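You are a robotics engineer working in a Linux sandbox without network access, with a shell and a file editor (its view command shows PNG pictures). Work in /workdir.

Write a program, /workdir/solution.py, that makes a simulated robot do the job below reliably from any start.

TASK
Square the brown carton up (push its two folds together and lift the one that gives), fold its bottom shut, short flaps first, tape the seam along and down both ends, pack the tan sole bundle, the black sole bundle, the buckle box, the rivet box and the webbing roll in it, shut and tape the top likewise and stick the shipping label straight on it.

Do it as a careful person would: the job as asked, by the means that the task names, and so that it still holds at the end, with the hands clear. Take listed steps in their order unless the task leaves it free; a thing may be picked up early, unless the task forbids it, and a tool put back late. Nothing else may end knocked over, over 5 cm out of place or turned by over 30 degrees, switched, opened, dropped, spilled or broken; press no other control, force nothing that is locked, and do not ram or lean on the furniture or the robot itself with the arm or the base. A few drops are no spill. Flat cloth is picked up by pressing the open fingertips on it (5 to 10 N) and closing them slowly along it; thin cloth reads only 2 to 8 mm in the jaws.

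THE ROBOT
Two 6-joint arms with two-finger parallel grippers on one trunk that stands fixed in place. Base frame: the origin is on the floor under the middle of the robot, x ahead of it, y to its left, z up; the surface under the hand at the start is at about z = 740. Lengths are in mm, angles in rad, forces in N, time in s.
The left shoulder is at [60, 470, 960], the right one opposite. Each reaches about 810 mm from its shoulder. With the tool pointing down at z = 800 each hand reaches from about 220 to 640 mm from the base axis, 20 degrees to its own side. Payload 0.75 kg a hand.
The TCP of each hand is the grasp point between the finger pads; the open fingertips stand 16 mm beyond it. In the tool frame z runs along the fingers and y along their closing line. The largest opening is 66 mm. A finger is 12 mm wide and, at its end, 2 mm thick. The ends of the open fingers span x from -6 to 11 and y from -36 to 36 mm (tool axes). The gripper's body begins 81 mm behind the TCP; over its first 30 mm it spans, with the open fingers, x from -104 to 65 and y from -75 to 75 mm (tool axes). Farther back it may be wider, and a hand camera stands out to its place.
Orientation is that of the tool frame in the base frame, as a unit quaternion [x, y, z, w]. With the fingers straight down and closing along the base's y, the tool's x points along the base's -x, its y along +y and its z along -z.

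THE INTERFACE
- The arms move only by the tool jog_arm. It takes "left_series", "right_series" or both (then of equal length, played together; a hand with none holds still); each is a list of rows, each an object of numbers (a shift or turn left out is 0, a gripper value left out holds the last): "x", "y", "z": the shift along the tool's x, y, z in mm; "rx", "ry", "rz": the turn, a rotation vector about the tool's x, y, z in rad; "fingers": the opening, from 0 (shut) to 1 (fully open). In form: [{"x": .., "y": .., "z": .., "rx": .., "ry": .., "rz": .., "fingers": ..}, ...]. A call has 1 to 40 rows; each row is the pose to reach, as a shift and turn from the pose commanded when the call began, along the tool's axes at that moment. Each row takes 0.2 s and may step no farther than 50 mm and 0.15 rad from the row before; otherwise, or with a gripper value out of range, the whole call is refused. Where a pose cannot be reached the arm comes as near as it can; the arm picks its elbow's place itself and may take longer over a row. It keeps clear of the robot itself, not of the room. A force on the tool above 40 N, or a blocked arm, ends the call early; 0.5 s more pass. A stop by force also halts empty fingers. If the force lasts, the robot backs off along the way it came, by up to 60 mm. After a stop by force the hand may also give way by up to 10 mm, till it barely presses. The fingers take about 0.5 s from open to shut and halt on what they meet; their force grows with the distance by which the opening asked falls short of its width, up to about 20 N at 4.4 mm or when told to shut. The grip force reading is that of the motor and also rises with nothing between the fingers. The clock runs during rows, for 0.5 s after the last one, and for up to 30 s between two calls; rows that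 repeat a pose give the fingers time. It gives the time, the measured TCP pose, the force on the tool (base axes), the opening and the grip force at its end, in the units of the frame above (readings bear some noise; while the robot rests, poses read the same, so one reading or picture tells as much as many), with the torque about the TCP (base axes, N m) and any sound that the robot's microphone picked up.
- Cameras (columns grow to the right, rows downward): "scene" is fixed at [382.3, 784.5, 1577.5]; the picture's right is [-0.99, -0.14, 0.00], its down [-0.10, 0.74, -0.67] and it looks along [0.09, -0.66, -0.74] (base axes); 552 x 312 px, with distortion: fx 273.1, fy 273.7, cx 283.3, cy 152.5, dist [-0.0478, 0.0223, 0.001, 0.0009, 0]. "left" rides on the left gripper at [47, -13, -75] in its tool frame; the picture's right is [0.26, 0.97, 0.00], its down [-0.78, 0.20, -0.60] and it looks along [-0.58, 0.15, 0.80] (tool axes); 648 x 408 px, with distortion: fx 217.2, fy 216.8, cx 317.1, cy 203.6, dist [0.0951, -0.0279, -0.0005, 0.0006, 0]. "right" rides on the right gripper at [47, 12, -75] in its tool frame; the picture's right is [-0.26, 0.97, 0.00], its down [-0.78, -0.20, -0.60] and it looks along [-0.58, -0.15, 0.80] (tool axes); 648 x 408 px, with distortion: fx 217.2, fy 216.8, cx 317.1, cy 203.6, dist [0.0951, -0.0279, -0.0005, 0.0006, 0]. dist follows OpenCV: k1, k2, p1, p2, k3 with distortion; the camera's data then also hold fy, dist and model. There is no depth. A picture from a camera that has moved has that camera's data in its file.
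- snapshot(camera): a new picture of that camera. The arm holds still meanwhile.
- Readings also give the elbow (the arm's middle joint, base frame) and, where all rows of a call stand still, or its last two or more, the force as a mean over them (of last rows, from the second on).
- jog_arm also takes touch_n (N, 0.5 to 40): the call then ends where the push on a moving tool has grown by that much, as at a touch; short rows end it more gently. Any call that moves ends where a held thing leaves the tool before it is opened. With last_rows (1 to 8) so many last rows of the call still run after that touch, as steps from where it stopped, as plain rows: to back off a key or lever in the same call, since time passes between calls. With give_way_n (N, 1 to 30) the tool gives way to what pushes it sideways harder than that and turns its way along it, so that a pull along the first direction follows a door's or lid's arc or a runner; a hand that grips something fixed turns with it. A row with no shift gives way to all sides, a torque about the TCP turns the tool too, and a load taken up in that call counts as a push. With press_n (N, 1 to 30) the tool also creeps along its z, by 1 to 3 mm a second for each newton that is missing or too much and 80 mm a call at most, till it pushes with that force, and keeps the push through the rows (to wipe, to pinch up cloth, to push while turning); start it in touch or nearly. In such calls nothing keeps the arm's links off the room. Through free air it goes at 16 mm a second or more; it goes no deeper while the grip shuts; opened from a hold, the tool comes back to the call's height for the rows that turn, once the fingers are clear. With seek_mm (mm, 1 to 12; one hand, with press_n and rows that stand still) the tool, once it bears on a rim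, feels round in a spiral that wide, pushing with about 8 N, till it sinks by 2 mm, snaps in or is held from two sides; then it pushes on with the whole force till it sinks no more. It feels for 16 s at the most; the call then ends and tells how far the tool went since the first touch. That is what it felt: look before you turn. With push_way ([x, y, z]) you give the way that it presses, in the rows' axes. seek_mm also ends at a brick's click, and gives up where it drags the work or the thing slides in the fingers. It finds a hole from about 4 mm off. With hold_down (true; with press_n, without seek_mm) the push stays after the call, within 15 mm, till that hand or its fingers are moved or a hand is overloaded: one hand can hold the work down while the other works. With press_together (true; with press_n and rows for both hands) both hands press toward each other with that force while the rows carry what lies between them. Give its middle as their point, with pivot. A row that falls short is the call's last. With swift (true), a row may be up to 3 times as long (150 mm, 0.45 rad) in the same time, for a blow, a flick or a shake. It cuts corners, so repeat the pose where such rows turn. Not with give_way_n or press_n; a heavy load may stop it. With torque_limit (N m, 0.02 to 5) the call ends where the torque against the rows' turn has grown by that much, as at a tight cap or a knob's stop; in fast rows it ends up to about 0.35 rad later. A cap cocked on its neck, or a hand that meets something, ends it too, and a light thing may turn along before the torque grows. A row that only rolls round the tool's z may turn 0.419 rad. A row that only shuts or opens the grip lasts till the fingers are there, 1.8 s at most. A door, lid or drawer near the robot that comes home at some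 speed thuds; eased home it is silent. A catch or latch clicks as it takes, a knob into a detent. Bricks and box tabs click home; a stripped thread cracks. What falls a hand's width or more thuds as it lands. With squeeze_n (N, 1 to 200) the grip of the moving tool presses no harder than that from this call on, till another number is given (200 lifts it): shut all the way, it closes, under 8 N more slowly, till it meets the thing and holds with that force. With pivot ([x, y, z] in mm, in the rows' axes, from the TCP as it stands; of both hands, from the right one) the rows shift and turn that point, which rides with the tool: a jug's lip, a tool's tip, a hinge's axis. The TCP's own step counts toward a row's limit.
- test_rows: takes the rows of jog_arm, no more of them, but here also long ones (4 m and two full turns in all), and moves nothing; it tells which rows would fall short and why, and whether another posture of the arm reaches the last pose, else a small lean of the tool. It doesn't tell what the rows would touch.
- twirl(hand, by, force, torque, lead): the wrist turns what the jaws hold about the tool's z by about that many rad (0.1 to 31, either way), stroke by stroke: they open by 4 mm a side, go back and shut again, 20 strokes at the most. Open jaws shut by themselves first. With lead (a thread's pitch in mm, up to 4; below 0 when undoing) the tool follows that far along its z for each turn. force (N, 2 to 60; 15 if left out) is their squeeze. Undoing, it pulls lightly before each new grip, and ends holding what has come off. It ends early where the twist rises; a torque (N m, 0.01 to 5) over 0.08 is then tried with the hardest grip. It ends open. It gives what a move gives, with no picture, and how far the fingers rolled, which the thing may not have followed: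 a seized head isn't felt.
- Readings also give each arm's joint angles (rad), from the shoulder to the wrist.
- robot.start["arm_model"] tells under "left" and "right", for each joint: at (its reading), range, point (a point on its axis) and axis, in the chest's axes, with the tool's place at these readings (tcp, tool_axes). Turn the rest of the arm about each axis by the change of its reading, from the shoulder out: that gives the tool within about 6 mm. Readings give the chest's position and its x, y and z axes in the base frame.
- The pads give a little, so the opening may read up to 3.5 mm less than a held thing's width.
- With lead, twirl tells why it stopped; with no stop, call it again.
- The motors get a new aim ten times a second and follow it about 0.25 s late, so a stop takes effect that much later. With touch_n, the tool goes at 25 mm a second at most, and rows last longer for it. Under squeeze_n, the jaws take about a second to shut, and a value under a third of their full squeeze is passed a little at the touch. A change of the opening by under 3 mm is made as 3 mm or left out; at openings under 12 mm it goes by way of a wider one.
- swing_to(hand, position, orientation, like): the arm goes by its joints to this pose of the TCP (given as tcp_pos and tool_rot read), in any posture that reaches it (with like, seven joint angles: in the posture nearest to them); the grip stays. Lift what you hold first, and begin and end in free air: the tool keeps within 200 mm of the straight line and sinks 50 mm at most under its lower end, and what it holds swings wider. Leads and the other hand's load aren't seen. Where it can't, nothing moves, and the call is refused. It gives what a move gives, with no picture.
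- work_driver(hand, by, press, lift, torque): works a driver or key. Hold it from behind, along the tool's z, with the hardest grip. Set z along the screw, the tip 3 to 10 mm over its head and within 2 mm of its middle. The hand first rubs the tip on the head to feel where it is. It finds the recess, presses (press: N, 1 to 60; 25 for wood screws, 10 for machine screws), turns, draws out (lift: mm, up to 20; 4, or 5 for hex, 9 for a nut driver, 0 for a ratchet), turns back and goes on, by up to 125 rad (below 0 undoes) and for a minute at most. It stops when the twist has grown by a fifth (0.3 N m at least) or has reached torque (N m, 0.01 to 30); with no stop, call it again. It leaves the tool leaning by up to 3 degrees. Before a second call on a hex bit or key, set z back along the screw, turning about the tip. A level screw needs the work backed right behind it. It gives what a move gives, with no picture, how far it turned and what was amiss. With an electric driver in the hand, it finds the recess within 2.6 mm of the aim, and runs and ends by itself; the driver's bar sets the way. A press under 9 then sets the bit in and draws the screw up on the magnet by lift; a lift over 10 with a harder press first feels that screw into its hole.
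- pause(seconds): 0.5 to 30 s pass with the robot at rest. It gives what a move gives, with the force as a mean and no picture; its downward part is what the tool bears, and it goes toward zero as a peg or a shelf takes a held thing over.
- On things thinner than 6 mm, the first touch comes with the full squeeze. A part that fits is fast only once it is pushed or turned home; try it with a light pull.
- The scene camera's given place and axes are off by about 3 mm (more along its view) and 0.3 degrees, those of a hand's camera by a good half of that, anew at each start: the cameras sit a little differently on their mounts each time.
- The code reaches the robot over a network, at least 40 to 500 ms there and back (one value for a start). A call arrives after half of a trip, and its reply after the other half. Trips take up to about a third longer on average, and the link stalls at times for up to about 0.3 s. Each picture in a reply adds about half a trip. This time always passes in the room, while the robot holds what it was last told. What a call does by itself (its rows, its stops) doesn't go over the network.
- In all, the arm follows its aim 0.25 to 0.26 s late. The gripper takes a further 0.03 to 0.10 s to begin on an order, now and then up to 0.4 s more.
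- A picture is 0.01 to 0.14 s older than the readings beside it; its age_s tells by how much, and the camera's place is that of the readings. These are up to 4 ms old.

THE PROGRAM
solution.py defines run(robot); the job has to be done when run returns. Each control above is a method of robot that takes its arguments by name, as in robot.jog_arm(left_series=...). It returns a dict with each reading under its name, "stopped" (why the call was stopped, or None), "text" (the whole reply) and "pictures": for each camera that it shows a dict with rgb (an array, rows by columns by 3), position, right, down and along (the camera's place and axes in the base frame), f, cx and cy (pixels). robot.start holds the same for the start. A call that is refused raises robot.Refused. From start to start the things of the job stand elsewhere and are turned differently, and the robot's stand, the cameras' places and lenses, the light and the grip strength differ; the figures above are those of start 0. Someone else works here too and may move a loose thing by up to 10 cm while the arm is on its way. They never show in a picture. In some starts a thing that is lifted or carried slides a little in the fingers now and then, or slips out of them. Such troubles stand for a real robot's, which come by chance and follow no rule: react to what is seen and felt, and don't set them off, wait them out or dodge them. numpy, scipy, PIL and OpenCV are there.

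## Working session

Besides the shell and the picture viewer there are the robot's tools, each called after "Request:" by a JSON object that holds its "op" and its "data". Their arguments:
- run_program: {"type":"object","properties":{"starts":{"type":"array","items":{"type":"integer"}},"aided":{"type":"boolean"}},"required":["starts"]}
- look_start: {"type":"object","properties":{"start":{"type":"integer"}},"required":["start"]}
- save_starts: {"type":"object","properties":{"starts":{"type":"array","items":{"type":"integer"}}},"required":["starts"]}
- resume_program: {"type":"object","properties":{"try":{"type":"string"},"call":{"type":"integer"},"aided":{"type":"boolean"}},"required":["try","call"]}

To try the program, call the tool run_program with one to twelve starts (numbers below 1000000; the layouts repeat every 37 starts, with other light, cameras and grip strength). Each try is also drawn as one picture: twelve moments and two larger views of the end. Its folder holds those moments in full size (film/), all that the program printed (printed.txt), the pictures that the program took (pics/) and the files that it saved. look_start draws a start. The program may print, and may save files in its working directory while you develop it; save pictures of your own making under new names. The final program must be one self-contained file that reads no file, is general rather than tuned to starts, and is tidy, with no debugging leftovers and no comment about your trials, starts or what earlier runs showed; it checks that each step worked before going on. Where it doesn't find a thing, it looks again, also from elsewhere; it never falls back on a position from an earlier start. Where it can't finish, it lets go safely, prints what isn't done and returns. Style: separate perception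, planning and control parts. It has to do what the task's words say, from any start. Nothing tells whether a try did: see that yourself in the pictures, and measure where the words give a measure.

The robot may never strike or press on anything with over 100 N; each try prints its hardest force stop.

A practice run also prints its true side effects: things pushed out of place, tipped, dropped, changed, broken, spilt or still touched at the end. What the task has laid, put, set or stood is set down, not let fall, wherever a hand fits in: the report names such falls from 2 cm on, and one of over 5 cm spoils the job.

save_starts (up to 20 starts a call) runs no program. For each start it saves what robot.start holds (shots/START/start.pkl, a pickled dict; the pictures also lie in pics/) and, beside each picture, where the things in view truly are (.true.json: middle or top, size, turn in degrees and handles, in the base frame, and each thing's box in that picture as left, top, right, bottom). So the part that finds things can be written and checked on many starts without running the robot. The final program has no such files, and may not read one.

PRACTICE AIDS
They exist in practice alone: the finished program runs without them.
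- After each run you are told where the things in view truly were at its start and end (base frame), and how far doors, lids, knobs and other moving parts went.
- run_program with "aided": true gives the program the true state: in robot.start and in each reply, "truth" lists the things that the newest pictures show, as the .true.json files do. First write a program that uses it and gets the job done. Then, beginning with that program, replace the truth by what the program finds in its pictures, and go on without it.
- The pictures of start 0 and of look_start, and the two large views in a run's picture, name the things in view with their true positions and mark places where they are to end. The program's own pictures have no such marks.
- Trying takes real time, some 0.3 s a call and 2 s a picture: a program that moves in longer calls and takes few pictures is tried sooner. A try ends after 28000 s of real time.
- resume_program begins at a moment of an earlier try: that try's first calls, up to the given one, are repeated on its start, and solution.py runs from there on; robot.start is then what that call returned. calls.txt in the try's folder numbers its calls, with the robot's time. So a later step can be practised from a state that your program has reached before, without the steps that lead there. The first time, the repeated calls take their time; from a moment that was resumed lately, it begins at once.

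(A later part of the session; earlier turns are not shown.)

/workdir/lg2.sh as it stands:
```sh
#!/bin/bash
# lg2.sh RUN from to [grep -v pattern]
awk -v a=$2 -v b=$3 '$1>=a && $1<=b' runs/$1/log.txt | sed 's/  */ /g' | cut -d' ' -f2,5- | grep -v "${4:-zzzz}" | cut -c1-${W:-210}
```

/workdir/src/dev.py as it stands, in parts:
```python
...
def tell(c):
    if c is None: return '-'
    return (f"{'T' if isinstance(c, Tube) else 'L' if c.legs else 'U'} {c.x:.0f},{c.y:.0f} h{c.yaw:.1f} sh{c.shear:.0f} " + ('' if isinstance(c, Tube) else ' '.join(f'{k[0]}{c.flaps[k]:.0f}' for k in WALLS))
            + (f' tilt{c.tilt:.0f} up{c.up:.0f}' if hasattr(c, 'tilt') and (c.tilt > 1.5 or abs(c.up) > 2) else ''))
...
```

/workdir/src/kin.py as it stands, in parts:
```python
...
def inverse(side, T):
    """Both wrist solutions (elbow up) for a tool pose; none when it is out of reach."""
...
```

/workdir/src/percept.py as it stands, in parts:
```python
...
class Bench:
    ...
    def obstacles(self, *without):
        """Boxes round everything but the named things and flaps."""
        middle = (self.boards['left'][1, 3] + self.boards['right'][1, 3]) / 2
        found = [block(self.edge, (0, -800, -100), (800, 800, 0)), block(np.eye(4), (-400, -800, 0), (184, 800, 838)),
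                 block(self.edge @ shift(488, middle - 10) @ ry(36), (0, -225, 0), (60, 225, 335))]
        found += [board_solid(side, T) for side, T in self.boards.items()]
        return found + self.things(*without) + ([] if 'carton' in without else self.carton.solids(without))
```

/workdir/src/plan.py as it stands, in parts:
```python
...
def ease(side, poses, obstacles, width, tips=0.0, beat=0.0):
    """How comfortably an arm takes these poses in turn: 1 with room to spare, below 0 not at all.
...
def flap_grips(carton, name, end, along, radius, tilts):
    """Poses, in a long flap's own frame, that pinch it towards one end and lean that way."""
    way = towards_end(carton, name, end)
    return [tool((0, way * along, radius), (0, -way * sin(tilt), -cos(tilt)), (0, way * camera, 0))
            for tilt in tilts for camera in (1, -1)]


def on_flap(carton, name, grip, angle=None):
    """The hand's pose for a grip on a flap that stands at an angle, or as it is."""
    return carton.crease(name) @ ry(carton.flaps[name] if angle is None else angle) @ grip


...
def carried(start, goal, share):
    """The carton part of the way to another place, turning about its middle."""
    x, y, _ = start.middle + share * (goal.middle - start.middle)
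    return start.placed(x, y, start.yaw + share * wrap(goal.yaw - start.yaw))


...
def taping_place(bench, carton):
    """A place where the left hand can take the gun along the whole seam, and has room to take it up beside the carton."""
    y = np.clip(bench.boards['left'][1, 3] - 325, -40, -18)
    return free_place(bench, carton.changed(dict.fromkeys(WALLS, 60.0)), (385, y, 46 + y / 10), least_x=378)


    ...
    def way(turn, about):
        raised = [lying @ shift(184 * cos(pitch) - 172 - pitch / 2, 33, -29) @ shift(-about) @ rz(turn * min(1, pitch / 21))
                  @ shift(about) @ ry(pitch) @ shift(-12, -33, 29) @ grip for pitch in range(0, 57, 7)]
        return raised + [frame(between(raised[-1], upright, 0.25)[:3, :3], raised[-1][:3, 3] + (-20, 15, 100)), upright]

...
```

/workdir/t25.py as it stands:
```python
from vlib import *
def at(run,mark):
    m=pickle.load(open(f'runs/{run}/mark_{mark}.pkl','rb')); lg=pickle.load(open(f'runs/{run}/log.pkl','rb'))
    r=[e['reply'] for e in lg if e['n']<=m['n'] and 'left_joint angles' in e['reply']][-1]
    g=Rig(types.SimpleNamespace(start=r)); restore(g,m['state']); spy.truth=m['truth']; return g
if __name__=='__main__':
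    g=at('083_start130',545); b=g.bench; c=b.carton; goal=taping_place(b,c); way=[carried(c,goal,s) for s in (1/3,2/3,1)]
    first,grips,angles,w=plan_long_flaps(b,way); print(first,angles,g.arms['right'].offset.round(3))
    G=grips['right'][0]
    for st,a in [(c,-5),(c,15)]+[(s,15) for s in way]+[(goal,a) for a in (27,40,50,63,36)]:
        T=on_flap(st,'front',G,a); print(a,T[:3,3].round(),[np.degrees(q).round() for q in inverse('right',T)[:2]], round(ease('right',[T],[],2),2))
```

```bash
cd /workdir; W=230 ./lg2.sh 084_start182 395 450; echo; W=230 ./lg2.sh 084_start177 360 410 | head -40
```

```text
395 SEEN U 379,-41 h90.8 sh90 f-42 l-5 b-42 r1 (0.73) TRUE U 379,-42 h89.8 sh90 f-44 l0 b-42 r0
395 == 6 packing the tan sole bundle
396 > pick_up right tan sole bundle
399 refine tan sole bundle [0, -1, 0, 1] from [1, 0, 0, 1]
401 refine tan sole bundle [0, -1, 0, 0] from [0, -1, 0, 1]
406 grip r tip[ 387 -283 774] lag[ 1 -1 0] F[0 0 5] w38
407 INHAND tan sole bundle [-0. 0. 1.] tilt 1 w 38.2
407 done U 379,-41 h89.9 sh90 f-44 l0 b-42 r0
407 > put_in
412 share right 0.97 
412 share scene 0.96 U 380,-42 h89.9 sh90 f-44 l0 b-42 r0
417 MOVED tan sole bundle [-1. 0. -7.] [380.0, 15.0, 766.0] -92.0 0
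417 grip r tip[378 14 778] lag[-1 2 -1] F[2 2 2] w52
418 MOVED tan sole bundle [-2. -5. 0.] [378.0, 10.0, 766.0] -91.0 0
418 done U 378,-46 h90.2 sh90 f-44 l0 b-42 r0
419 in tan sole bundle True ([378.0, 10.0, 766.0], 0)
419 == 7 packing the black sole bundle
420 > pick_up right black sole bundle
424 refine black sole bundle [0, -1, 0, 0] from [1, -1, 0, 0]
426 refine black sole bundle none from [0, -1, 0, 0]
426 > look_for black sole bundle
428 refine black sole bundle [0, -1, 0, -1] from [0, -1, 0, -3]
428 done U 379,-46 h90.2 sh90 f-44 l0 b-42 r0
431 refine black sole bundle [0, -1, 0, 0] from [0, -1, 0, -1]
433 refine black sole bundle none from [0, -1, 0, 0]
433 > look_for black sole bundle
435 refine black sole bundle [0, -1, 0, -1] from [0, -1, 0, -3]
435 done U 379,-46 h90.2 sh90 f-44 l0 b-42 r0
438 refine black sole bundle [0, -1, 0, 0] from [0, -1, 0, -1]
440 refine black sole bundle none from [0, -1, 0, 0]
440 > look_for black sole bundle
442 refine black sole bundle [0, -1, 0, -1] from [0, -1, 0, -3]
442 done U 379,-46 h90.2 sh90 f-44 l0 b-42 r0
445 refine black sole bundle [0, -1, 0, 0] from [0, -1, 0, -1]
447 refine black sole bundle none from [0, -1, 0, 0]
447 TROUBLE the black sole bundle does not stay where it was seen ['pack', 'pick_up', 'home_in']
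447 > recover
449 grip r tip[ 384 -372 818] lag[-3 -2 -1] F[ 2 0 -2] w66

361 refine tan sole bundle [-5, 0, 0, 0] from [-6, -1, 0, 0]
368 grip r tip[ 412 -223 776] lag[-1 2 0] F[1 1 5] w39
369 INHAND tan sole bundle [-5. -3. 3.] tilt 1 w 39.2
369 done U 387,-31 h94.7 sh90 f-42 l0 b-43 r0
369 > put_in
373 share right 0.99 
373 share scene 0.95 U 387,-31 h94.7 sh90 f-42 l0 b-43 r0
378 MOVED tan sole bundle [-1. 5. -6.] [382.0, 31.0, 767.0] -86.0 0
378 grip r tip[377 24 780] lag[0 2 0] F[1 1 2] w53
379 done U 387,-31 h95.0 sh90 f-42 l0 b-43 r0
380 in tan sole bundle True ([382.0, 30.0, 767.0], 0)
380 == 7 packing the black sole bundle
381 > pick_up right black sole bundle
385 refine black sole bundle [-6, 0, 0, 0] from [-5, 0, 0, 0]
387 refine black sole bundle none from [-6, 0, 0, 0]
387 > look_for black sole bundle
389 refine black sole bundle [-6, -1, 0, -2] from [-6, -1, 0, -4]
389 done U 387,-31 h95.0 sh90 f-42 l0 b-43 r0
392 refine black sole bundle [-5, 0, 0, 0] from [-6, -1, 0, -2]
394 refine black sole bundle none from [-5, 0, 0, 0]
394 > look_for black sole bundle
396 refine black sole bundle [-5, -1, 0, -1] from [-6, -1, 0, -4]
396 done U 387,-31 h95.0 sh90 f-42 l0 b-43 r0
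399 refine black sole bundle [-6, 0, 0, 0] from [-5, -1, 0, -1]
401 refine black sole bundle none from [-6, 0, 0, 0]
401 > look_for black sole bundle
403 refine black sole bundle [-5, 0, 0, -1] from [-6, -1, 0, -4]
403 done U 387,-31 h95.0 sh90 f-42 l0 b-43 r0
406 refine black sole bundle [-5, 0, 0, 0] from [-5, 0, 0, -1]
408 refine black sole bundle none from [-5, 0, 0, 0]
408 TROUBLE the black sole bundle does not stay where it was seen ['pack', 'pick_up', 'home_in']
408 > recover
410 grip r tip[ 415 -309 819] lag[ 0 -1 0] F[ 1 -2 2] w66
```

```bash
cd /workdir; cat > t29.py <<'E'
from t25 import *
for run,m in (('084_start160',548),('083_start130',545),('084_start160',163)):
    g=at(run,m); b=g.bench; c=b.carton; goal=taping_place(b,c); way=[carried(c,goal,s) for s in np.linspace(0,1,10)]
    print(run,tell(c),tell(goal))
    for G in flap_grips(c,'front','right',76,46,(55,50,45,40,35)):
        print(round(np.degrees(np.arcsin(abs(G[1,2])))), G[1,0].round(1), end=' ')
        for a in (0,15,25,36,48,60):
            P=[on_flap(c,'front',G,x) for x in np.linspace(-5,a,8)]+[on_flap(s,'front',G,a) for s in way]+[on_flap(goal,'front',G,x) for x in list(np.linspace(a,63,8))+[50,43,36]]
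            print(a,':',round(float(ease('right',P,b.obstacles('carton'),30)),2),end='  ')
        print()
    G=flap_grips(c,'front','right',76,46,(50,))[1]
    for a in (0,15,25,36,48,60):
        print(a,[np.degrees(inverse('right',on_flap(s,'front',G,a))[0][3:]).round().astype(int).tolist() for s in way[::2]+way[-1:]])
E
python3 t29.py
```

```text
084_start160 U 384,-43 h91.8 sh90 f-5 l73 b-5 r73 U 385,-18 h44.2 sh90 f60 l60 b60 r60
55 -0.6 0 : -5.68  15 : -3.17  25 : -1.09  36 : 0.38  48 : 0.38  60 : 0.38  
55 0.6 0 : -5.68  15 : -3.17  25 : -1.09  36 : -0.2  48 : -0.1  60 : -0.04  
50 -0.6 0 : -6.91  15 : -3.86  25 : -0.22  36 : 1.0  48 : 1.0  60 : 1.0  
50 0.6 0 : -6.91  15 : -3.86  25 : -0.22  36 : 0.7  48 : 0.7  60 : 0.7  
45 -0.7 0 : -6.93  15 : -6.77  25 : 0.27  36 : 1.0  48 : 1.0  60 : 1.0  
45 0.7 0 : -19.5  15 : -6.77  25 : 0.27  36 : 1.0  48 : 1.0  60 : 1.0  
40 -0.8 0 : 0.11  15 : 0.13  25 : 0.3  36 : 1.0  48 : 1.0  60 : 1.0  
40 0.8 0 : -5.3  15 : -3.39  25 : 0.3  36 : 1.0  48 : 1.0  60 : 1.0  
35 -0.8 0 : 0.67  15 : 0.65  25 : 0.72  36 : 1.0  48 : 1.0  60 : 1.0  
35 0.8 0 : -4.25  15 : -2.04  25 : 0.72  36 : 1.0  48 : 1.0  60 : 1.0  
0 [[80, 40, 60], [95, 27, 59], [122, 14, 47], [-158, 8, -19], [-101, 17, -64], [-89, 23, -71]]
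15 [[70, 53, 77], [82, 41, 78], [98, 28, 75], [124, 16, 63], [-171, 10, 12], [-133, 12, -21]]
25 [[68, 61, 85], [79, 50, 85], [93, 38, 84], [114, 27, 77], [148, 17, 56], [175, 14, 35]]
36 [[66, 69, 93], [77, 59, 92], [91, 48, 90], [109, 38, 84], [135, 28, 73], [152, 25, 63]]
48 [[66, 78, 101], [77, 68, 99], [90, 58, 96], [108, 49, 90], [130, 41, 81], [143, 38, 75]]
60 [[68, 86, 109], [78, 76, 106], [91, 67, 101], [108, 60, 95], [128, 54, 87], [139, 51, 83]]
083_start130 U 386,-45 h94.6 sh91 f-5 l73 b-6 r73 U 385,-40 h42.0 sh91 f60 l60 b60 r60
55 -0.6 0 : -5.74  15 : -3.34  25 : -1.31  36 : 0.18  48 : 0.18  60 : 0.18  
55 0.6 0 : -5.74  15 : -3.34  25 : -1.31  36 : -0.04  48 : -0.03  60 : -0.32  
50 -0.6 0 : -6.89  15 : -4.01  25 : -0.56  36 : 1.0  48 : 1.0  60 : 1.0  
50 0.6 0 : -6.89  15 : -4.01  25 : -0.56  36 : 0.22  48 : 0.22  60 : 0.22  
45 -0.7 0 : -6.8  15 : -6.43  25 : 0.28  36 : 1.0  48 : 1.0  60 : 1.0  
45 0.7 0 : -19.37  15 : -6.43  25 : 0.28  36 : 1.0  48 : 1.0  60 : 1.0  
40 -0.8 0 : 0.05  15 : 0.04  25 : 0.23  36 : 1.0  48 : 1.0  60 : 1.0  
40 0.8 0 : -5.52  15 : -4.03  25 : 0.23  36 : 1.0  48 : 1.0  60 : 1.0  
35 -0.8 0 : 0.6  15 : 0.57  25 : 0.64  36 : 1.0  48 : 1.0  60 : 1.0  
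35 0.8 0 : -4.45  15 : -2.32  25 : 0.64  36 : 1.0  48 : 1.0  60 : 1.0  
0 [[75, 44, 61], [90, 30, 61], [116, 16, 51], [-164, 8, -13], [-101, 18, -63], [-89, 24, -69]]
15 [[67, 56, 77], [79, 44, 78], [95, 30, 76], [122, 17, 64], [-169, 10, 10], [-130, 13, -22]]
25 [[64, 64, 86], [76, 52, 86], [91, 40, 84], [112, 27, 77], [150, 17, 54], [-180, 15, 31]]
36 [[63, 73, 94], [74, 61, 93], [88, 50, 90], [108, 39, 84], [136, 29, 71], [155, 25, 60]]
48 [[64, 81, 103], [74, 70, 100], [88, 60, 96], [106, 50, 90], [131, 42, 80], [145, 39, 74]]
60 [[65, 89, 111], [75, 78, 107], [88, 69, 101], [106, 61, 94], [128, 55, 86], [141, 52, 81]]
084_start160 L 387,-35 h86.7 sh93 f1 l73 b-0 r73 L 385,-18 h44.2 sh93 f60 l60 b60 r60
55 -0.6 0 : -7.77  15 : -6.61  25 : -2.34  36 : 0.76  48 : 0.76  60 : 0.76  
55 0.6 0 : -7.77  15 : -6.61  25 : -2.34  36 : 0.76  48 : 0.76  60 : 0.76  
50 -0.6 0 : -0.09  15 : -0.05  25 : -0.2  36 : 0.62  48 : 0.62  60 : 0.62  
50 0.6 0 : -5.99  15 : -5.92  25 : -0.2  36 : 0.62  48 : 0.62  60 : 0.62  
45 -0.7 0 : 0.39  15 : 0.43  25 : 0.38  36 : 0.81  48 : 0.81  60 : 0.81  
45 0.7 0 : -4.86  15 : -3.74  25 : -0.51  36 : 0.81  48 : 0.81  60 : 0.81  
40 -0.8 0 : 0.94  15 : 0.96  25 : 0.94  36 : 1.0  48 : 1.0  60 : 1.0  
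40 0.8 0 : -4.05  15 : -2.7  25 : -0.58  36 : 1.0  48 : 1.0  60 : 1.0  
35 -0.8 0 : 1.0  15 : 1.0  25 : 1.0  36 : 1.0  48 : 1.0  60 : 1.0  
35 0.8 0 : -3.47  15 : -2.16  25 : -0.6  36 : 1.0  48 : 1.0  60 : 1.0  
0 [[64, 39, 87], [63, 25, 99], [45, 12, 129], [-32, 10, -144], [-57, 21, -110], [-59, 27, -103]]
15 [[64, 53, 96], [68, 40, 102], [69, 26, 111], [61, 13, 130], [-21, 6, -138], [-51, 11, -103]]
25 [[64, 61, 101], [70, 49, 105], [76, 36, 109], [81, 22, 115], [82, 8, 124], [45, 1, 165]]
36 [[66, 69, 106], [73, 58, 108], [81, 46, 110], [91, 33, 110], [106, 20, 105], [120, 13, 96]]
48 [[68, 77, 112], [75, 67, 112], [85, 56, 111], [97, 44, 109], [114, 33, 102], [126, 27, 96]]
60 [[71, 84, 118], [79, 75, 116], [89, 65, 113], [102, 55, 109], [119, 46, 103], [129, 41, 97]]
```

```bash
cd /workdir; cat t19.py; cat vlib.py; python3 t19.py 084_start182 "black sole bundle" 424 426 428; grep -n "def refine" -A48 src/percept.py
```

```text
"""t19.py RUN colour calls..: picture and colour map around a thing"""
from vlib import *
run,name=sys.argv[1],sys.argv[2]; ims=[]
for s in load(run):
    if s['n'] in map(int,sys.argv[3:]):
        v=view_of(s); T=tthing(name,s['truth']); px=v.project(boxes_of(name,T)[0])[0]; lo=np.maximum(px.min(0)-20,0).astype(int); hi=(px.max(0)+20).astype(int)
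        for im in (draw(v,[]),grey(2*v.colour(MARKS[name][0])-1)):
            im=im[lo[1]:hi[1],lo[0]:hi[0]]
            if im.size: k=200/max(im.shape[:2]); ims.append(cv2.resize(im,None,fx=k,fy=k,interpolation=cv2.INTER_CUBIC))
        q=v.project(place(T,[(30,0,36),(-30,0,36),(0,20,36),(0,0,36)]))[0][None]
        print(s['n'],'r',v.sample(v.r,q).round(2).tolist(),'b',v.sample(v.b,q).round(2).tolist(),'l',v.sample(v.light,q).round(1))
tile(ims,6,'v/a.png')
import pickle,numpy as np,cv2,sys,glob,types
for f in ('kin','percept','plan','control','job','dev'): exec(compile(open(f'/workdir/src/{f}.py').read(),f'/workdir/src/{f}.py','exec'))
spy=types.SimpleNamespace(now={},truth={},shear=2.0,n=0,t=0)
def load(run):
    """pictures of a run with the readings before them"""
    lg=pickle.load(open(f'/workdir/runs/{run}/log.pkl','rb')); out=[]; last=None; truth={}
    for e in lg:
        r=e['reply']; now={t['name']:t for t in r.get('truth',[])}; truth=dict(truth,**now)
        if 'left_joint angles' in r: last=r
        for c,p in r['cams'].items():
            out.append(dict(n=e['n'],cam=c,meta=p,file=f'/workdir/runs/{run}/p{e["n"]:03d}_{c}.png',reading=last,truth=truth,now=now,state=e.get('state'),tag=e.get('tag')))
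    return out
def rig_of(s):
    r=Rig(types.SimpleNamespace(start=s['reading']))
    if s['state']: restore(r,s['state'])
    r.take(s['reading']); spy.now,spy.truth=s['now'],s['truth']; return r
def pic(s): return dict(s['meta'],rgb=cv2.imread(s['file'])[:,:,::-1])
def view_of(s,things=False):
    r=rig_of(s); v=r.eyes.view(s['cam'],pic(s))
    if things: v.hide(r.bench.things(*r.bench.packed)+[place(a.pose,b) for a in r.arms.values() for b in a.load])
    return v
def draw(v,parts,scale=1,wire=False):
    im=np.clip(v.rgb,0,255).astype(np.uint8)[:,:,::-1].copy(); im[v.hidden>0]=im[v.hidden>0]//2+np.uint8([40,0,0])
    im=cv2.resize(im,None,fx=scale,fy=scale,interpolation=cv2.INTER_CUBIC)
    for c,solids in parts:
        if wire:
            pairs=edges_of(solids); share=np.tile(np.linspace(0,1,25),len(pairs)); pairs=np.repeat(pairs,25,0)
        else: pairs,share,normal=v.outline(solids)
        if not len(pairs): continue
        px,ok=v.project(along_edges(np.concatenate(solids),pairs,share))
        for u in px[ok]: cv2.circle(im,tuple(np.round((u+.5)*scale-.5).astype(int).tolist()),0 if wire else 1,(255,0,255),-1)
    return im
def tile(ims,cols,path):
    H=max(i.shape[0] for i in ims);W=max(i.shape[1] for i in ims); M=np.zeros(((len(ims)+cols-1)//cols*H,cols*W,3),np.uint8)
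    for k,i in enumerate(ims): M[k//cols*H:k//cols*H+i.shape[0],k%cols*W:k%cols*W+i.shape[1]]=i
    cv2.imwrite(path,M)
def grey(a): return cv2.cvtColor(np.clip(128+127*a,0,255).astype(np.uint8),cv2.COLOR_GRAY2BGR)
def face(v,F,x0,x1,y0,y1,px=3,step=20):
    """picture rectified on the xy plane of frame F (x right, y up)"""
    Y,X=np.meshgrid(np.arange(y1,y0,-1/px),np.arange(x0,x1,1/px),indexing='ij')
    p,ok=v.project(place(F,np.dstack([X,Y,0*X]).reshape(-1,3))); p=np.where(ok[:,None],p,-50).reshape(*X.shape,2)
    im=np.clip(v.sample(v.rgb,p),0,255).astype(np.uint8)[:,:,::-1].copy()
    for y in range(int(np.ceil(y0/step)*step),int(y1),step):
        r=int((y1-y)*px); cv2.putText(im,str(y),(0,r+4),0,.35,(0,255,255),1)
        for x in range(int(np.ceil(x0/step)*step),int(x1),step): cv2.circle(im,(int((x-x0)*px),r),1,(0,255,255),-1)
    for x in range(int(np.ceil(x0/step)*step),int(x1),step): cv2.putText(im,str(x),(int((x-x0)*px)-10,10),0,.35,(0,255,255),1)
    return im
424 r [[-0.07000000029802322, -0.07000000029802322, -0.09000000357627869, -0.05000000074505806]] b [[0.03999999910593033, 0.029999999329447746, 0.019999999552965164, 0.019999999552965164]] l [[4.7 4.5 4.3 4.9]]
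426 r [[-0.07999999821186066, -0.07999999821186066, -0.09000000357627869, -0.07999999821186066]] b [[0.05999999865889549, 0.03999999910593033, 0.009999999776482582, 0.03999999910593033]] l [[4.4 4.1 4.1 4.3]]
428 r [[-0.05999999865889549, -0.05000000074505806, -0.09000000357627869, -0.05000000074505806]] b [[0.029999999329447746, 0.019999999552965164, 0.03999999910593033, 0.019999999552965164]] l [[4.7 4.8 4.4 4.8]]
496:def refine(views, name, T, reaches=(10, 6, 3, 3)):
497-    """The pose of one of the goods, the gun or the label near a guess, or None if it is not there."""
498-    change, tally = fit(views, lambda change: looks_of(name, moved_by(T, change)), np.zeros(3), vec(8, 8, 6), reaches)
499-    looked, agreed = tally.sum(axis=(0, 1))
500-    return moved_by(T, change) if agreed >= max(6, 0.3 * looked) else None
501-
502-
503-def gun_in_hand(views, T):
504-    """The pose of the held gun, which may have slid or twisted between the fingers, or None if it is not near T."""
505-    def slid(p):
506-        return T @ shift(p[0] - 175, 0, p[1]) @ ry(p[2]) @ shift(175)
507-
508-    def model(p):
509-        roll = [block(slid(p) @ shift(-107, 60) @ rz(turn), (-53.5, -9.4, -24), (53.5, 9.4, 24)) for turn in range(0, 180, 20)]
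510-        return [('orange', roll), looks_of('gun', slid(p))[1]]
511-
512-    p, tally = fit(views, model, np.zeros(3), vec(5, 3, 5), (16, 10, 6, 3, 3))
513-    looked, agreed = tally.sum(axis=(0, 1))
514-    return slid(p) if agreed >= max(10, 0.27 * looked) else None
515-
516-
517-def search_things(views, names, bench, middle):
518-    """The poses of those of the named things that show within reach of a place."""
519-    views = [view.without(bench.carton.solids()) for view in views]
520-    found = search_goods(views, names, middle, bench.things(*names))
521-    if 'gun' in names:
522-        found['gun'] = search_gun(views, middle)
523-    if 'label' in names:
524-        found['label'] = search_label(views, bench.boards['left'])
525-    found = {name: refine(views, name, bench.grounded(name, T)) for name, T in found.items() if T is not None}
526-    return {name: T for name, T in found.items() if T is not None}
527-
528-
529-class Eyes:
530-    """Makes views out of pictures, allowing for the errors of the arms and the cameras.
531-
532-    Each camera's errors begin with its mount's shift and turn; a hand's go on with its arm's joints and stand."""
533-
534-    HAND_SPREAD = vec(1.6, 1.6, 1.6, 0.2, 0.2, 0.2, 0.8, 0.45, 0.4, 2.5, 1.4, 3.5, 4.0, 4.0, 2.5, 0.25, 0.25)
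535-    SPREADS = {'left': HAND_SPREAD, 'right': HAND_SPREAD, 'scene': vec(3.0, 3.0, 5.0, 0.35, 0.35, 0.35)}
536-    JOINTS, ROLL, STAND = slice(6, 12), 11, slice(12, 17)
537-
538-    def __init__(self, arms):
539-        self.arms = arms
540-        self.errors = {camera: 0 * spread for camera, spread in self.SPREADS.items()}
541-        self.balances = {}
542-
543-    def view(self, camera, picture):
544-        view = View(picture, self.balances.get(camera))
```

View /workdir/v/a.png

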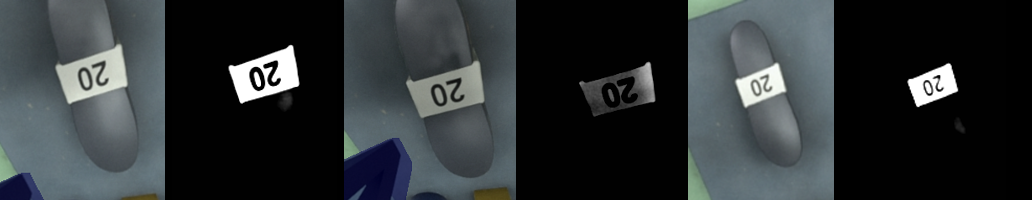

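```bash
cd /workdir; sed -n 1,330p src/percept.py
```

```text
# ======================================================================
# Perception: box models fitted to outlines in the pictures
# ======================================================================

TABLE_Z = 740.0
TABLE_COLOUR = vec(134, 172, 139)
CELL = 5.0
GRID = np.dstack(np.meshgrid(np.arange(100, 900, CELL), np.arange(-760, 760, CELL), indexing='ij'))
WORK_AREA = (np.abs(GRID[..., 0] - 490) < 240) & (np.abs(GRID[..., 1]) < 620)
CUBE = np.array([[x, y, z] for x in (0, 1) for y in (0, 1) for z in (0, 1)], float)
CUBE_EDGES = [(a, b) for a in range(8) for b in range(a) if np.abs(CUBE[a] - CUBE[b]).sum() == 1]


def block(T, low, high):
    """The eight corners of a box that spans from low to high in the frame T."""
    return place(T, np.asarray(low) + CUBE * (np.asarray(high) - np.asarray(low)))


def disc(T, radius):
    """Points round a circle in the xy plane of the frame T."""
    angles = np.arange(0, 360, 18)
    return place(T, radius * np.column_stack([cos(angles), sin(angles), 0 * angles]))


def edges_of(solids):
    """The edges of some boxes and discs, as pairs of indices into their joined corners."""
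    firsts = np.cumsum([0] + [len(solid) for solid in solids])
    return np.array([(first + a, first + b) for first, solid in zip(firsts, solids)
                     for a, b in (CUBE_EDGES if len(solid) == 8 else zip(range(len(solid)), np.roll(range(len(solid)), 1)))])


def thinned(points, cell):
    return points[np.unique(np.round(points / cell), axis=0, return_index=True)[1]]


def ramp(value, low, high):
    return np.clip((value - low) / (high - low), 0, 1)


def finger_solids(T, width):
    """The two fingers of a gripper at the tool pose T."""
    solids = []
    for sign in (1, -1):
        section = [(-6, 11, 0, 2, TIP), (-16, 22, 0, 24, -42), (-16, 30, 0, 28, -62), (-16, 30, 0, 28, -72)]
        solids.append(place(T, [(x, sign * (width / 2 + y), z)
                                for x0, x1, y0, y1, z in section for x in (x0, x1) for y in (y0, y1)]))
    return solids


def hand_solids(T, width):
    """Fingers, rail, both cameras and motor housing."""
    return finger_solids(T, width) + [block(T, (-25, -76, -112), (25, 76, -80)), block(T, (25, -35, -125), (66, 35, -72)),
                                      block(T, (-105, -30, -152), (-25, 30, -92)), block(T, (-32, -38, -205), (32, 38, -112))]


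def limb_solids(side, q):
    upper, fore, wrist, _ = chain(side, q)
    return [block(upper, (-75, -50, -60), (45, 50, UPPER_ARM + 35)), block(fore, (-32, -48, -35), (32, 48, FOREARM + 30)),
            block(shift(*shoulder(side)), (-100, -100, -130), (100, 100, 0))]


class View:
    """A picture, its camera, and how strongly each pixel shows each colour."""

    def __init__(self, picture, balance=None):
        self.pose = frame(np.column_stack([picture[k] for k in ('right', 'down', 'along')]), picture['position'])
        self.lens = np.array([[picture['f'], 0, picture['cx']], [0, picture['fy'], picture['cy']], [0, 0, 1]])
        self.dist = np.array(picture['dist'], float)
        self.rgb = picture['rgb'].astype(np.float32)
        self.shape = self.rgb.shape[:2]
        self.hidden = np.zeros(self.shape, np.uint8)
        self.balance = self.table_balance() if balance is None else balance
        self.rgb *= self.balance.astype(np.float32)
        soft = np.log(cv2.GaussianBlur(self.rgb, (0, 0), 0.7) + 6)
        self.r, self.b, self.light = soft[..., 0] - soft[..., 1], soft[..., 2] - soft[..., 1], soft[..., 1]
        self.maps = {}

    def table_balance(self):
        """Channel gains that give the green table top its usual colour."""
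        colours = self.from_above(self.rgb)[0][WORK_AREA]
        red, green, blue = colours.T
        table = (green > 1.1 * red) & (green > 1.08 * blue) & (green < 1.5 * red) & (green > 60)
        return TABLE_COLOUR / np.median(colours[table], axis=0) if table.sum() > 200 else np.ones(3)

    def colour(self, name):
        if name not in self.maps:
            shown = COLOURS[name](self.r, self.b, self.light).astype(np.float32)
            self.maps[name] = filled(shown) if name in ('green', 'yellow') else shown
        return self.maps[name]

    def project(self, points, pose=None):
        """Pixels of points, and which of them lie within the lens's field."""
        local = place(inv(self.pose if pose is None else pose), points)
        x, y = (local[:, :2] / np.maximum(local[:, 2:], 1.0)).T
        radius = np.hypot(x, y)
        ahead = (local[:, 2] > 5) & (radius < 1.85)
        r2 = np.minimum(radius, 1.85) ** 2
        k1, k2, p1, p2, k3 = self.dist
        gain = 1 + r2 * (k1 + r2 * (k2 + r2 * k3))
        u = x * gain + ahead * (2 * p1 * x * y + p2 * (r2 + 2 * x * x))
        v = y * gain + ahead * (p1 * (r2 + 2 * y * y) + 2 * p2 * x * y)
        return np.column_stack([u, v]) * self.lens.diagonal()[:2] + self.lens[:2, 2], ahead

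    def rays(self, pixels):
        flat = cv2.undistortPointsIter(np.array(pixels, float).reshape(-1, 1, 2), self.lens, self.dist, None, None,
                                       (cv2.TERM_CRITERIA_COUNT, 25, 0))[:, 0]
        return np.column_stack([flat, np.ones(len(flat))]) @ self.pose[:3, :3].T

    def at_height(self, pixels, z):
        rays = self.rays(pixels)
        return self.pose[:3, 3] + rays * ((z - self.pose[2, 3]) / np.minimum(rays[:, 2], -1e-3))[:, None]

    def sample(self, image, pixels, outside=0):
        """Interpolated image values at a two-dimensional array of pixels."""
        pixels = np.clip(pixels, -50, 2000).astype(np.float32)
        return cv2.remap(image, pixels[..., 0], pixels[..., 1], cv2.INTER_LINEAR, borderValue=outside)

    def from_above(self, image, z=TABLE_Z, grid=GRID):
        """An image resampled on a level grid, and where that grid is seen."""
        pixels, ahead = self.project(np.dstack([grid, np.full(grid.shape[:2], z)]).reshape(-1, 3))
        pixels = np.where(ahead[:, None], pixels, -50).reshape(grid.shape)
        return self.sample(image, pixels), self.sample(self.hidden, pixels, 1) == 0

    def paint(self, image, solid, value):
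        """Fill the outline of a convex solid."""
        pairs = CUBE_EDGES if len(solid) == 8 else [(a, b) for a in range(len(solid)) for b in range(a)]
        a, b = solid[np.array(pairs).T]
        points = (a + (b - a) * np.linspace(0, 1, 7)[:, None, None]).reshape(-1, 3)
        points = points[place(inv(self.pose), points)[:, 2] > 5]
        if len(points) > 2:
            pixels = np.clip(self.project(points)[0], -3000, 3000)
            cv2.fillConvexPoly(image, cv2.convexHull(np.round(pixels * 8).astype(np.int32)), value, shift=3)

    def hide(self, solids, margin=3):
        mask = np.zeros(self.shape, np.uint8)
        for solid in solids:
            self.paint(mask, solid, 1)
        self.hidden = self.hidden | cv2.dilate(mask, np.ones((2 * margin + 1,) * 2, np.uint8))

    def without(self, solids):
        """The same view with some more solids blanked."""
        view = copy(self)
        view.hide(solids)
        return view

    def outline(self, solids, spacing=7.0):
        """Points on the joint outline of some boxes and discs, as weights of their corners, with outward normals."""
        corners, ends = np.concatenate(solids), edges_of(solids)
        pixels = np.clip(self.project(corners)[0], -200, 900)
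        counts = np.clip(np.linalg.norm(pixels[ends[:, 0]] - pixels[ends[:, 1]], axis=1) / spacing + 0.6, 0, 40).astype(int)
        pairs = np.repeat(ends, counts, axis=0)
        if not len(pairs):
            return pairs, np.zeros(0), np.zeros((0, 2))
        share = np.concatenate([(np.arange(n) + 0.5) / n for n in counts if n])
        (here, ahead), (on, _) = (self.project(along_edges(corners, pairs, share + d)) for d in (0, 0.002))
        normal = (on - here)[:, ::-1] * [1, -1]
        normal /= np.linalg.norm(normal, axis=1, keepdims=True) + 1e-9
        covered = np.zeros(self.shape, np.uint8)
        for solid in solids:
            self.paint(covered, solid, 255)
        sides = self.sample(covered, here[:, None] + normal[:, None] * vec(-2, 2)[:, None]).astype(float)
        normal *= np.sign(sides[:, 0] - sides[:, 1])[:, None]
        keep = (ahead & (np.abs(sides[:, 0] - sides[:, 1]) > 200)
                & (self.sample(self.hidden, here[:, None], 1)[:, 0] == 0))
        outermost = keep.copy()
        for k in np.flatnonzero(keep):
            gap = (here[keep] - here[k])
            outward = gap @ normal[k]
            beside = np.abs(gap @ (normal[k, ::-1] * [1, -1])) < spacing
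            outermost[k] = not np.any(beside & (outward > 0.05) & (outward < 4) & (normal[keep] @ normal[k] > 0.99)
                                      & np.any(pairs[keep] != pairs[k], axis=1))
        return pairs[outermost], share[outermost], normal[outermost]

    def find_steps(self, colour, pixels, normal, reach):
        """Where the colour ends along each normal, and whether that step is clear."""
        side = max(3, min(int(reach) // 2, 8))
        steps = np.arange(-reach - side, reach + side + 1)
        line = pixels[:, None] + normal[:, None] * steps[:, None]
        seen = self.sample(self.hidden, line, 1) == 0
        level = np.cumsum(np.pad((self.sample(self.colour(colour), line) - 0.5) * seen, ((0, 0), (1, 0))), axis=1)
        cut = np.arange(side, len(steps) - side + 1)
        contrast = (2 * level[:, cut] - level[:, cut - side] - level[:, cut + side]) / side
        best = (contrast - 0.25 * ((steps[cut] - 0.5) / reach) ** 2).argmax(axis=1)
        rough = pixels + normal * (steps[cut][best] - 0.5)[:, None]
        strip = self.sample(self.rgb, rough[:, None] + normal[:, None] * np.arange(-3, 3.1, 0.5)[:, None])
        inner, outer = strip[:, :2].mean(axis=1), strip[:, -2:].mean(axis=1)
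        step = inner - outer
        mix = np.einsum('nkc,nc->nk', strip[:, 2:-2] - outer[:, None], step) / ((step ** 2).sum(axis=1)[:, None] + 1)
        fine = np.clip((np.clip(mix, -0.2, 1.2) - 0.5).sum(axis=1) * 0.5, -1.5, 1.5)
        return rough + normal * fine[:, None], contrast[np.arange(len(best)), best] > 0.6


COLOURS = {
    'card': lambda r, b, light: ramp(r - b, 0.16, 0.3) * ramp(r, -0.06, 0.03) * ramp(r, 0.55, 0.42),
    'board': lambda r, b, light: 1 - ramp(np.minimum(-r, -b), 0.04, 0.13),
    'table': lambda r, b, light: ramp(np.minimum(-r, -b), 0.04, 0.13),
    'red': lambda r, b, light: ramp(r, 0.26, 0.4) * ramp(r + b, 0.0, 0.15),
    'orange': lambda r, b, light: ramp(b, -0.42, -0.58) * ramp(r, 0.12, 0.22),
    'green': lambda r, b, light: ramp(r, -0.34, -0.44) * ramp(b, -0.1, -0.2),
    'yellow': lambda r, b, light: ramp(b, -0.4, -0.55) * ramp(r, 0.26, 0.18) * ramp(r, -0.25, -0.15) * ramp(light, 3.7, 4.1),
    'blue': lambda r, b, light: ramp(b, 0.14, 0.28),
    'white': lambda r, b, light: ramp(light, 4.95, 5.25) * ramp(np.abs(r) + np.abs(b), 0.22, 0.14),
}


def filled(shown):
    """A box's colour with the hole closed that its sticker leaves."""
    grown, hulls = cv2.dilate((shown > 0.4).astype(np.uint8), np.ones((5, 5))), np.zeros(shown.shape, np.uint8)
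    for contour in cv2.findContours(grown, cv2.RETR_EXTERNAL, cv2.CHAIN_APPROX_SIMPLE)[0]:
        cv2.fillConvexPoly(hulls, cv2.convexHull(contour), 1)
    return np.maximum(shown, cv2.erode(hulls, np.ones((7, 7))))


def along_edges(corners, pairs, share):
    return corners[pairs[:, 0]] + (corners[pairs[:, 1]] - corners[pairs[:, 0]]) * share[:, None]


def fit(views, model, guess, spread, reaches, cameras=None):
    """Adjust parameters until the model's outlines lie on the colour steps in the views.

    `model(p)` lists (colour, boxes); `cameras(p)`, if given, lists the views' poses.  The parameters are
    expected within `spread` of zero.  Returns them and, for each view and part, how many outline points were looked at and how many agree."""
    p = np.array(guess, float)
    for reach in reaches:
        parts, marks = model(p), []
        for v, view in enumerate(views):
            view.pose = cameras(p)[v] if cameras else view.pose
            for k, (colour, solids) in enumerate(parts):
                pairs, share, normal = view.outline(solids)
                if len(pairs):
                    pixels = view.project(along_edges(np.concatenate(solids), pairs, share))[0]
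                    found, clear = view.find_steps(colour, pixels, normal, reach)
                    marks.append((v, k, len(pairs), pairs[clear], share[clear], normal[clear], found[clear]))

        def misses(p):
            corners = [np.concatenate(solids) for _, solids in model(p)]
            poses = cameras(p) if cameras else [None] * len(views)
            return [((views[v].project(along_edges(corners[k], pairs, share), poses[v])[0] - found) * normal).sum(axis=1)
                    for v, k, _, pairs, share, normal, found in marks] + [np.zeros(0)]

        for _ in range(2):
            miss = np.concatenate(misses(p))
            slopes = np.column_stack([(np.concatenate(misses(p + d)) - miss) * 100 for d in np.diag(spread) / 100])
            move, scale = np.zeros(len(p)), max(0.7, reach / 6)
            for _ in range(8):
                weight = 0.2 / (1 + ((miss + slopes @ move) / scale) ** 2) ** 2 / scale ** 2
                move = -np.linalg.solve(slopes.T @ (slopes * weight[:, None]) + np.eye(len(p)),
                                        slopes.T @ (weight * miss) + p / spread)
            p = p + move * spread
    tally = np.zeros((len(views), len(parts), 2))
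    for (v, k, count, *_), miss in zip(marks, misses(p)):
        tally[v, k] = count, (np.abs(miss) < 2).sum()
    for v, view in enumerate(views):
        view.pose = cameras(p)[v] if cameras else view.pose
    return p, tally


# The carton's frame: origin under the middle of its front wall's outside; x from the bottom to the top
# opening, y along that wall towards the fold it shares with the left wall, z into the tube.
CARD, LENGTH, WIDTH, HEIGHT, FLAP = 3.5, 220.0, 160.0, 101.0, 80.0
WALLS, LONG, SHORT = ('front', 'left', 'back', 'right'), ('front', 'back'), ('right', 'left')


def wall_frames(shear):
    """For each wall a frame on the middle of its inner face (y along it, z into the tube) and its span."""
    side = vec(0, -WIDTH * cos(shear), WIDTH * sin(shear))
    return {'front': (shift(z=CARD), LENGTH),
            'left': (shift(*(side / 2 + vec(0, LENGTH / 2, CARD))) @ rx(180 - shear), WIDTH),
            'back': (shift(*(side + vec(0, 0, CARD))) @ rx(180), LENGTH),
            'right': (shift(*(side / 2 + vec(0, -LENGTH / 2, CARD))) @ rx(-shear), WIDTH)}


def carton_plates(shear, flaps=None):
    """Walls and flaps by name; shear is 90 for a square tube, a flap's angle is 90 when it is shut."""
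    plates = {}
    for name, (T, span) in wall_frames(shear).items():
        half = HEIGHT / 2 - (CARD if span == WIDTH else 0)
        plates[name] = block(T, (-half, -span / 2, -CARD), (half, span / 2, 0))
        for end in ('bottom', 'top'):
            hinge = crease(shear, end, name) @ ry((flaps or {}).get((end, name), 0.0))
            plates[end, name] = block(hinge, (-CARD / 2, 2 - span / 2, 0), (CARD / 2, span / 2 - 2, FLAP))
    return plates


def crease(shear, end, name):
    """A frame on the middle of a flap's crease: x towards the inside of the carton, z along the upright flap."""
    T, span = wall_frames(shear)[name]
    sign = -1 if end == 'bottom' else 1
    half = HEIGHT / 2 - (CARD if span == WIDTH else 0)
    return T @ shift(sign * half, 0, -CARD / 2) @ frame(np.column_stack([(0, 0, 1), (0, -sign, 0), (sign, 0, 0)]), 0)


def level(x, y, yaw, z=TABLE_Z):
    return shift(x, y, z) @ rz(yaw)


def evidence(views, colour, z=TABLE_Z, grid=GRID):
    """On a level grid: towards 1 where the views show the colour, towards -1 where not, 0 where unseen."""
    votes, count = np.zeros(grid.shape[:2]), np.zeros(grid.shape[:2])
    for view in views:
        value, seen = view.from_above(view.colour(colour), z, grid)
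        votes += (2 * value - 1) * seen
        count += seen
    return (votes / (count + 0.3)).astype(np.float32)


def within(middle, size, grid=GRID):
    """The grid cells inside a rectangle."""
    local = (grid - middle[:2]) @ rz(middle[2])[:2, :2]
    return np.all(np.abs(local) < np.asarray(size) / 2, axis=-1)


def best_rectangle(votes, size, allowed=True, rim=20.0, yaws=range(-90, 90, 4), grid=GRID):
    """The place (x, y, yaw) where a rectangle is best filled and its rim is not, and a score up to 1."""
    cell = grid[1, 0, 0] - grid[0, 0, 0]
    half = np.array(size) / 2
    span = np.ceil((np.linalg.norm(half) + rim) / cell)
    x, y = np.mgrid[-span:span + 1, -span:span + 1] * cell
    best = (-1.0, None)
    for yaw in yaws:
        beyond = np.maximum(np.abs(x * cos(yaw) + y * sin(yaw)) - half[0], np.abs(y * cos(yaw) - x * sin(yaw)) - half[1])
        inside, outside = beyond < 0, (beyond >= 0) & (beyond < rim)
        kernel = (inside / inside.sum() - outside / outside.sum()).astype(np.float32) / 2
        score = np.where(allowed, cv2.filter2D(votes, -1, kernel, borderType=cv2.BORDER_CONSTANT), -1)
        at = np.unravel_index(score.argmax(), score.shape)
        best = max(best, (float(score[at]), np.r_[grid[at], yaw]), key=lambda found: found[0])
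    return best[1], best[0]
```

```bash
cd /workdir; cat ed.py; sed -n 330,495p src/percept.py
```

```text
K,P,L,C,J,D=(f'/workdir/src/{n}.py' for n in ('kin','percept','plan','control','job','dev'))
def sub(path, old, new, count=1):
    s=open(path).read(); assert s.count(old)>=1, (path, old[:60]); open(path,'w').write(s.replace(old,new,count))
def cut(path, start, end, new):
    s=open(path).read(); a=s.index(start); b=s.index(end,a) if end else len(s); open(path,'w').write(s[:a]+new+s[b:])


FLAT = carton_plates(2.0)
FLAT_SIZE = (HEIGHT + 2 * FLAP, LENGTH + WIDTH)
BOARD_SIZES = {'right': (300.0, 240.0), 'left': (340.0, 280.0)}


def board_solid(side, T, heights=(0, 9)):
    half = np.array(BOARD_SIZES[side]) / 2
    return block(T, (*-half, heights[0]), (*half, heights[1]))


def slot_depth(views, T):
    """How dark the slots between the upper flaps are, if the flat carton's middle has this pose."""
    depths = []
    for sign in (1, -1):
        x, y = np.meshgrid(sign * np.arange(62, 120, 4.0), np.arange(16, 45, 1.0), indexing='ij')
        grid = place(T, np.dstack([x, y, 0 * x]))[..., :2]
        for view in views:
            light, seen = view.from_above(view.light, TABLE_Z + 12, grid)
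            if seen.all():
                profile = light.mean(axis=0)
                depths.append(np.median(profile) - profile[8:-8].min())
    return np.mean(depths) if depths else 0.0


def right_way_round(views, T):
    """The pose of the flat carton's middle, turned so that the bottom flaps are towards its -x."""
    return max((T, T @ rz(180)), key=lambda way: slot_depth(views, way))


def search_flat(views):
    """The rough pose of the flat carton's middle."""
    middle, score = best_rectangle(evidence(views, 'card', TABLE_Z + 10), FLAT_SIZE, WORK_AREA)
    if score < 0.45:
        raise Trouble('the flat carton is not to be seen')
    return right_way_round(views, level(*middle))


def search_board(views, side, votes, allowed):
    """The pose of a board; as it is nearly square, its outline is fitted both ways round."""
    def fitted(yaws):
        T = level(*best_rectangle(votes, BOARD_SIZES[side], allowed, yaws=yaws)[0])
        change, tally = fit(views, lambda change: looks_of(side, moved_by(T, change)), np.zeros(3), vec(20, 20, 6), (16, 10, 6))
        return tally[..., 1].sum(), moved_by(T, change)

    return max(map(fitted, (range(-44, 45, 4), range(48, 135, 4))), key=lambda found: found[0])[1]


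def search_table(views):
    """Rough poses of the flat carton, the boards to either side of it and the table's near edge."""
    flat, table = search_flat(views), evidence(views, 'table')
    table[within(np.r_[flat[:2, 3], heading(flat)], np.add(FLAT_SIZE, 16))] = 1
    found = {side: search_board(views, side, -table, WORK_AREA & (SIDE[side] * (GRID[..., 1] - flat[1, 3]) > 150)) for side in SIDE}
    rise = np.convolve(table[:, np.abs(GRID[0, :, 1]) < 550].mean(axis=1), vec(1, 1, 1, -1, -1, -1), 'same')
    return {**found, 'flat': flat, 'edge': level(GRID[5 + rise[5:60].argmax(), 0, 0], 0, 0)}


GOODS = {'tan sole bundle': (142, 54, 38), 'black sole bundle': (129, 49, 38), 'buckle box': (75, 48, 36),
         'rivet box': (60, 42, 32), 'webbing roll': (54, 54, 25)}
BOARD_Z, GUN_Z, LABEL_Z = 749.0, 778.0, 824.0
LABEL_SIZE = (114.0, 76.0)
BELONGS = {'left': ['gun', 'label'], 'right': list(GOODS)}

# What marks each thing out: colour, middle, size on the table and height.  A sole's band lies towards its heel.
MARKS = {'buckle box': ('green', (0, 0), (75, 48), 36), 'rivet box': ('yellow', (0, 0), (60, 42), 32),
         'webbing roll': ('blue', (0, 0), (54, 54), 25), 'tan sole bundle': ('red', (-17, 0), (22, 47), 38),
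         'black sole bundle': ('white', (-15, 0), (22, 43), 38)}


def boxes_of(name, T):
    """Boxes round one of the goods, the label or the gun.

    The frame of the first two lies under their middle, x along their length.  The gun's lies in the middle of its
    roller, x towards its nose, y towards the roll, z along the axles."""
    if name == 'gun':
        return [block(T, (-160, 27, -29), (-54, 95, 29)), block(T, (-141, 8, -29), (-73, 114, 29)),
                block(T, (-54, -14, -29), (12, 45, 29)), block(T, (-296, 21, -17), (-160, 45, 17))]
    length, width, height = (*LABEL_SIZE, 0.1) if name == 'label' else GOODS[name]
    return [block(T, (-length / 2, -width / 2, 0), (length / 2, width / 2, height))]


def looks_of(name, T):
    """The coloured parts of a thing."""
    if name in BOARD_SIZES:
        return [('board', [board_solid(name, T)])]
    if name == 'flat':
        return [('board', [place(T @ shift(y=WIDTH / 2), plate) for plate in FLAT.values()])]
    if name == 'edge':
        return [('table', [block(T, (0, -500, -0.1), (12, 500, 0))])]
    if name == 'gun':
        return [('red', [disc(T @ shift(-107, 60, 25), 35.7)]), ('red', [block(T, (-293, 23, -16.5), (-166, 43, 16.5))])]
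    if name == 'label':
        return [('white', boxes_of(name, T))]
    colour, middle, (length, width), height = MARKS[name]
    if length == width:
        return [(colour, [disc(T @ shift(z=z), width / 2) for z in (2, height)])]
    return [(colour, [block(T @ shift(*middle), (-length / 2, -width / 2, 1), (length / 2, width / 2, height))])]


def moved_by(T, change):
    """A pose shifted and turned on the table."""
    return shift(*change[:2]) @ T @ rz(change[2])


def patch(middle, half, cell):
    return np.dstack(np.meshgrid(*[np.arange(m - half, m + half, cell) for m in middle[:2]], indexing='ij'))


def end_contrast(views, name, T):
    """How much of an edge the pictures show round both ends of a sole."""
    length, width, height = GOODS[name]
    angles = np.arange(-60, 61, 15)
    way = np.column_stack([cos(angles), sin(angles), 0 * angles])
    way = np.concatenate([way, -way])
    rim = way * (0.4 * width) + np.sign(way[:, :1]) * vec(length / 2 - 0.4 * width, 0, 0) + vec(0, 0, height)
    found = []
    for view in views:
        pixels = view.project(place(T, rim[:, None] + way[:, None] * np.arange(-6, 7, 2.0)[:, None]).reshape(-1, 3))[0]
        pixels = pixels.reshape(len(rim), -1, 2)
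        strips = np.dstack([view.sample(image, pixels) for image in (view.light, 4 * view.r, 2 * view.b)])
        steps = np.linalg.norm(strips[:, 2:] - strips[:, :-2], axis=2).max(axis=1)
        found += list(np.minimum(steps, 0.3)[~view.sample(view.hidden, pixels, 1).any(axis=1)])
    return np.mean(found) if found else 0.0


def search_goods(views, names, middle, taken):
    """Rough poses of those of the named goods that show within reach of a place, leaving out the `taken` boxes."""
    grid, found = patch(middle, 290, 2.5), {}
    free = np.ones(grid.shape[:2], bool)
    for box in taken:
        free &= ~within(np.r_[box[:, :2].mean(axis=0), 0], np.ptp(box[:, :2], axis=0), grid)
    for name, (colour, offset, size, height) in MARKS.items():
        if name in names:
            votes = evidence(views, colour, BOARD_Z + height, grid)
            spot, score = best_rectangle(votes, size, free, 10, range(-90, 90, 6) if size[0] != size[1] else (0,), grid)
            if score > 0.3:
                ways = [level(*spot, BOARD_Z) @ rz(turn) @ shift(*np.negative(offset)) for turn in (0, 180)]
                found[name] = max(ways, key=lambda T: end_contrast(views, name, T)) if any(offset) else ways[0]
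                free &= ~within(spot, np.add(size, 24), grid)
    return found


def search_gun(views, middle):
    """The gun's rough pose, from its round hub and its long handle, or None."""
    grid = patch(middle, 330, 4.0)
    hub, score = best_rectangle(evidence(views, 'red', GUN_Z + 25, grid), (62, 62), True, 14, (0, 30, 60), grid)
    votes = evidence(views, 'red', GUN_Z + 14, grid)

    def handle(yaw):
        T = level(*hub[:2], yaw, GUN_Z) @ shift(107, -60)
        return votes[within(np.r_[place(T, (-230, 33, 0))[:2], yaw], (120, 20), grid)].mean(), T

    filled, T = max((handle(yaw) for yaw in range(-180, 180, 3)), key=lambda found: found[0])
    return T if min(score, filled) > 0.2 else None


def search_label(views, board):
    """The label's rough pose on its feeder, x pointing away from the robot, or None."""
    middle = np.r_[board[:2, 3], heading(board)]
    grid = patch(middle, 220, 4.0)
    votes = cv2.morphologyEx(evidence(views, 'white', LABEL_Z, grid), cv2.MORPH_CLOSE, np.ones((7, 7)))
    spot, score = best_rectangle(votes, LABEL_SIZE, within(middle, BOARD_SIZES['left'], grid), 12, range(-90, 90, 3), grid)
    return level(*spot, LABEL_Z) if score > 0.3 else None
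```

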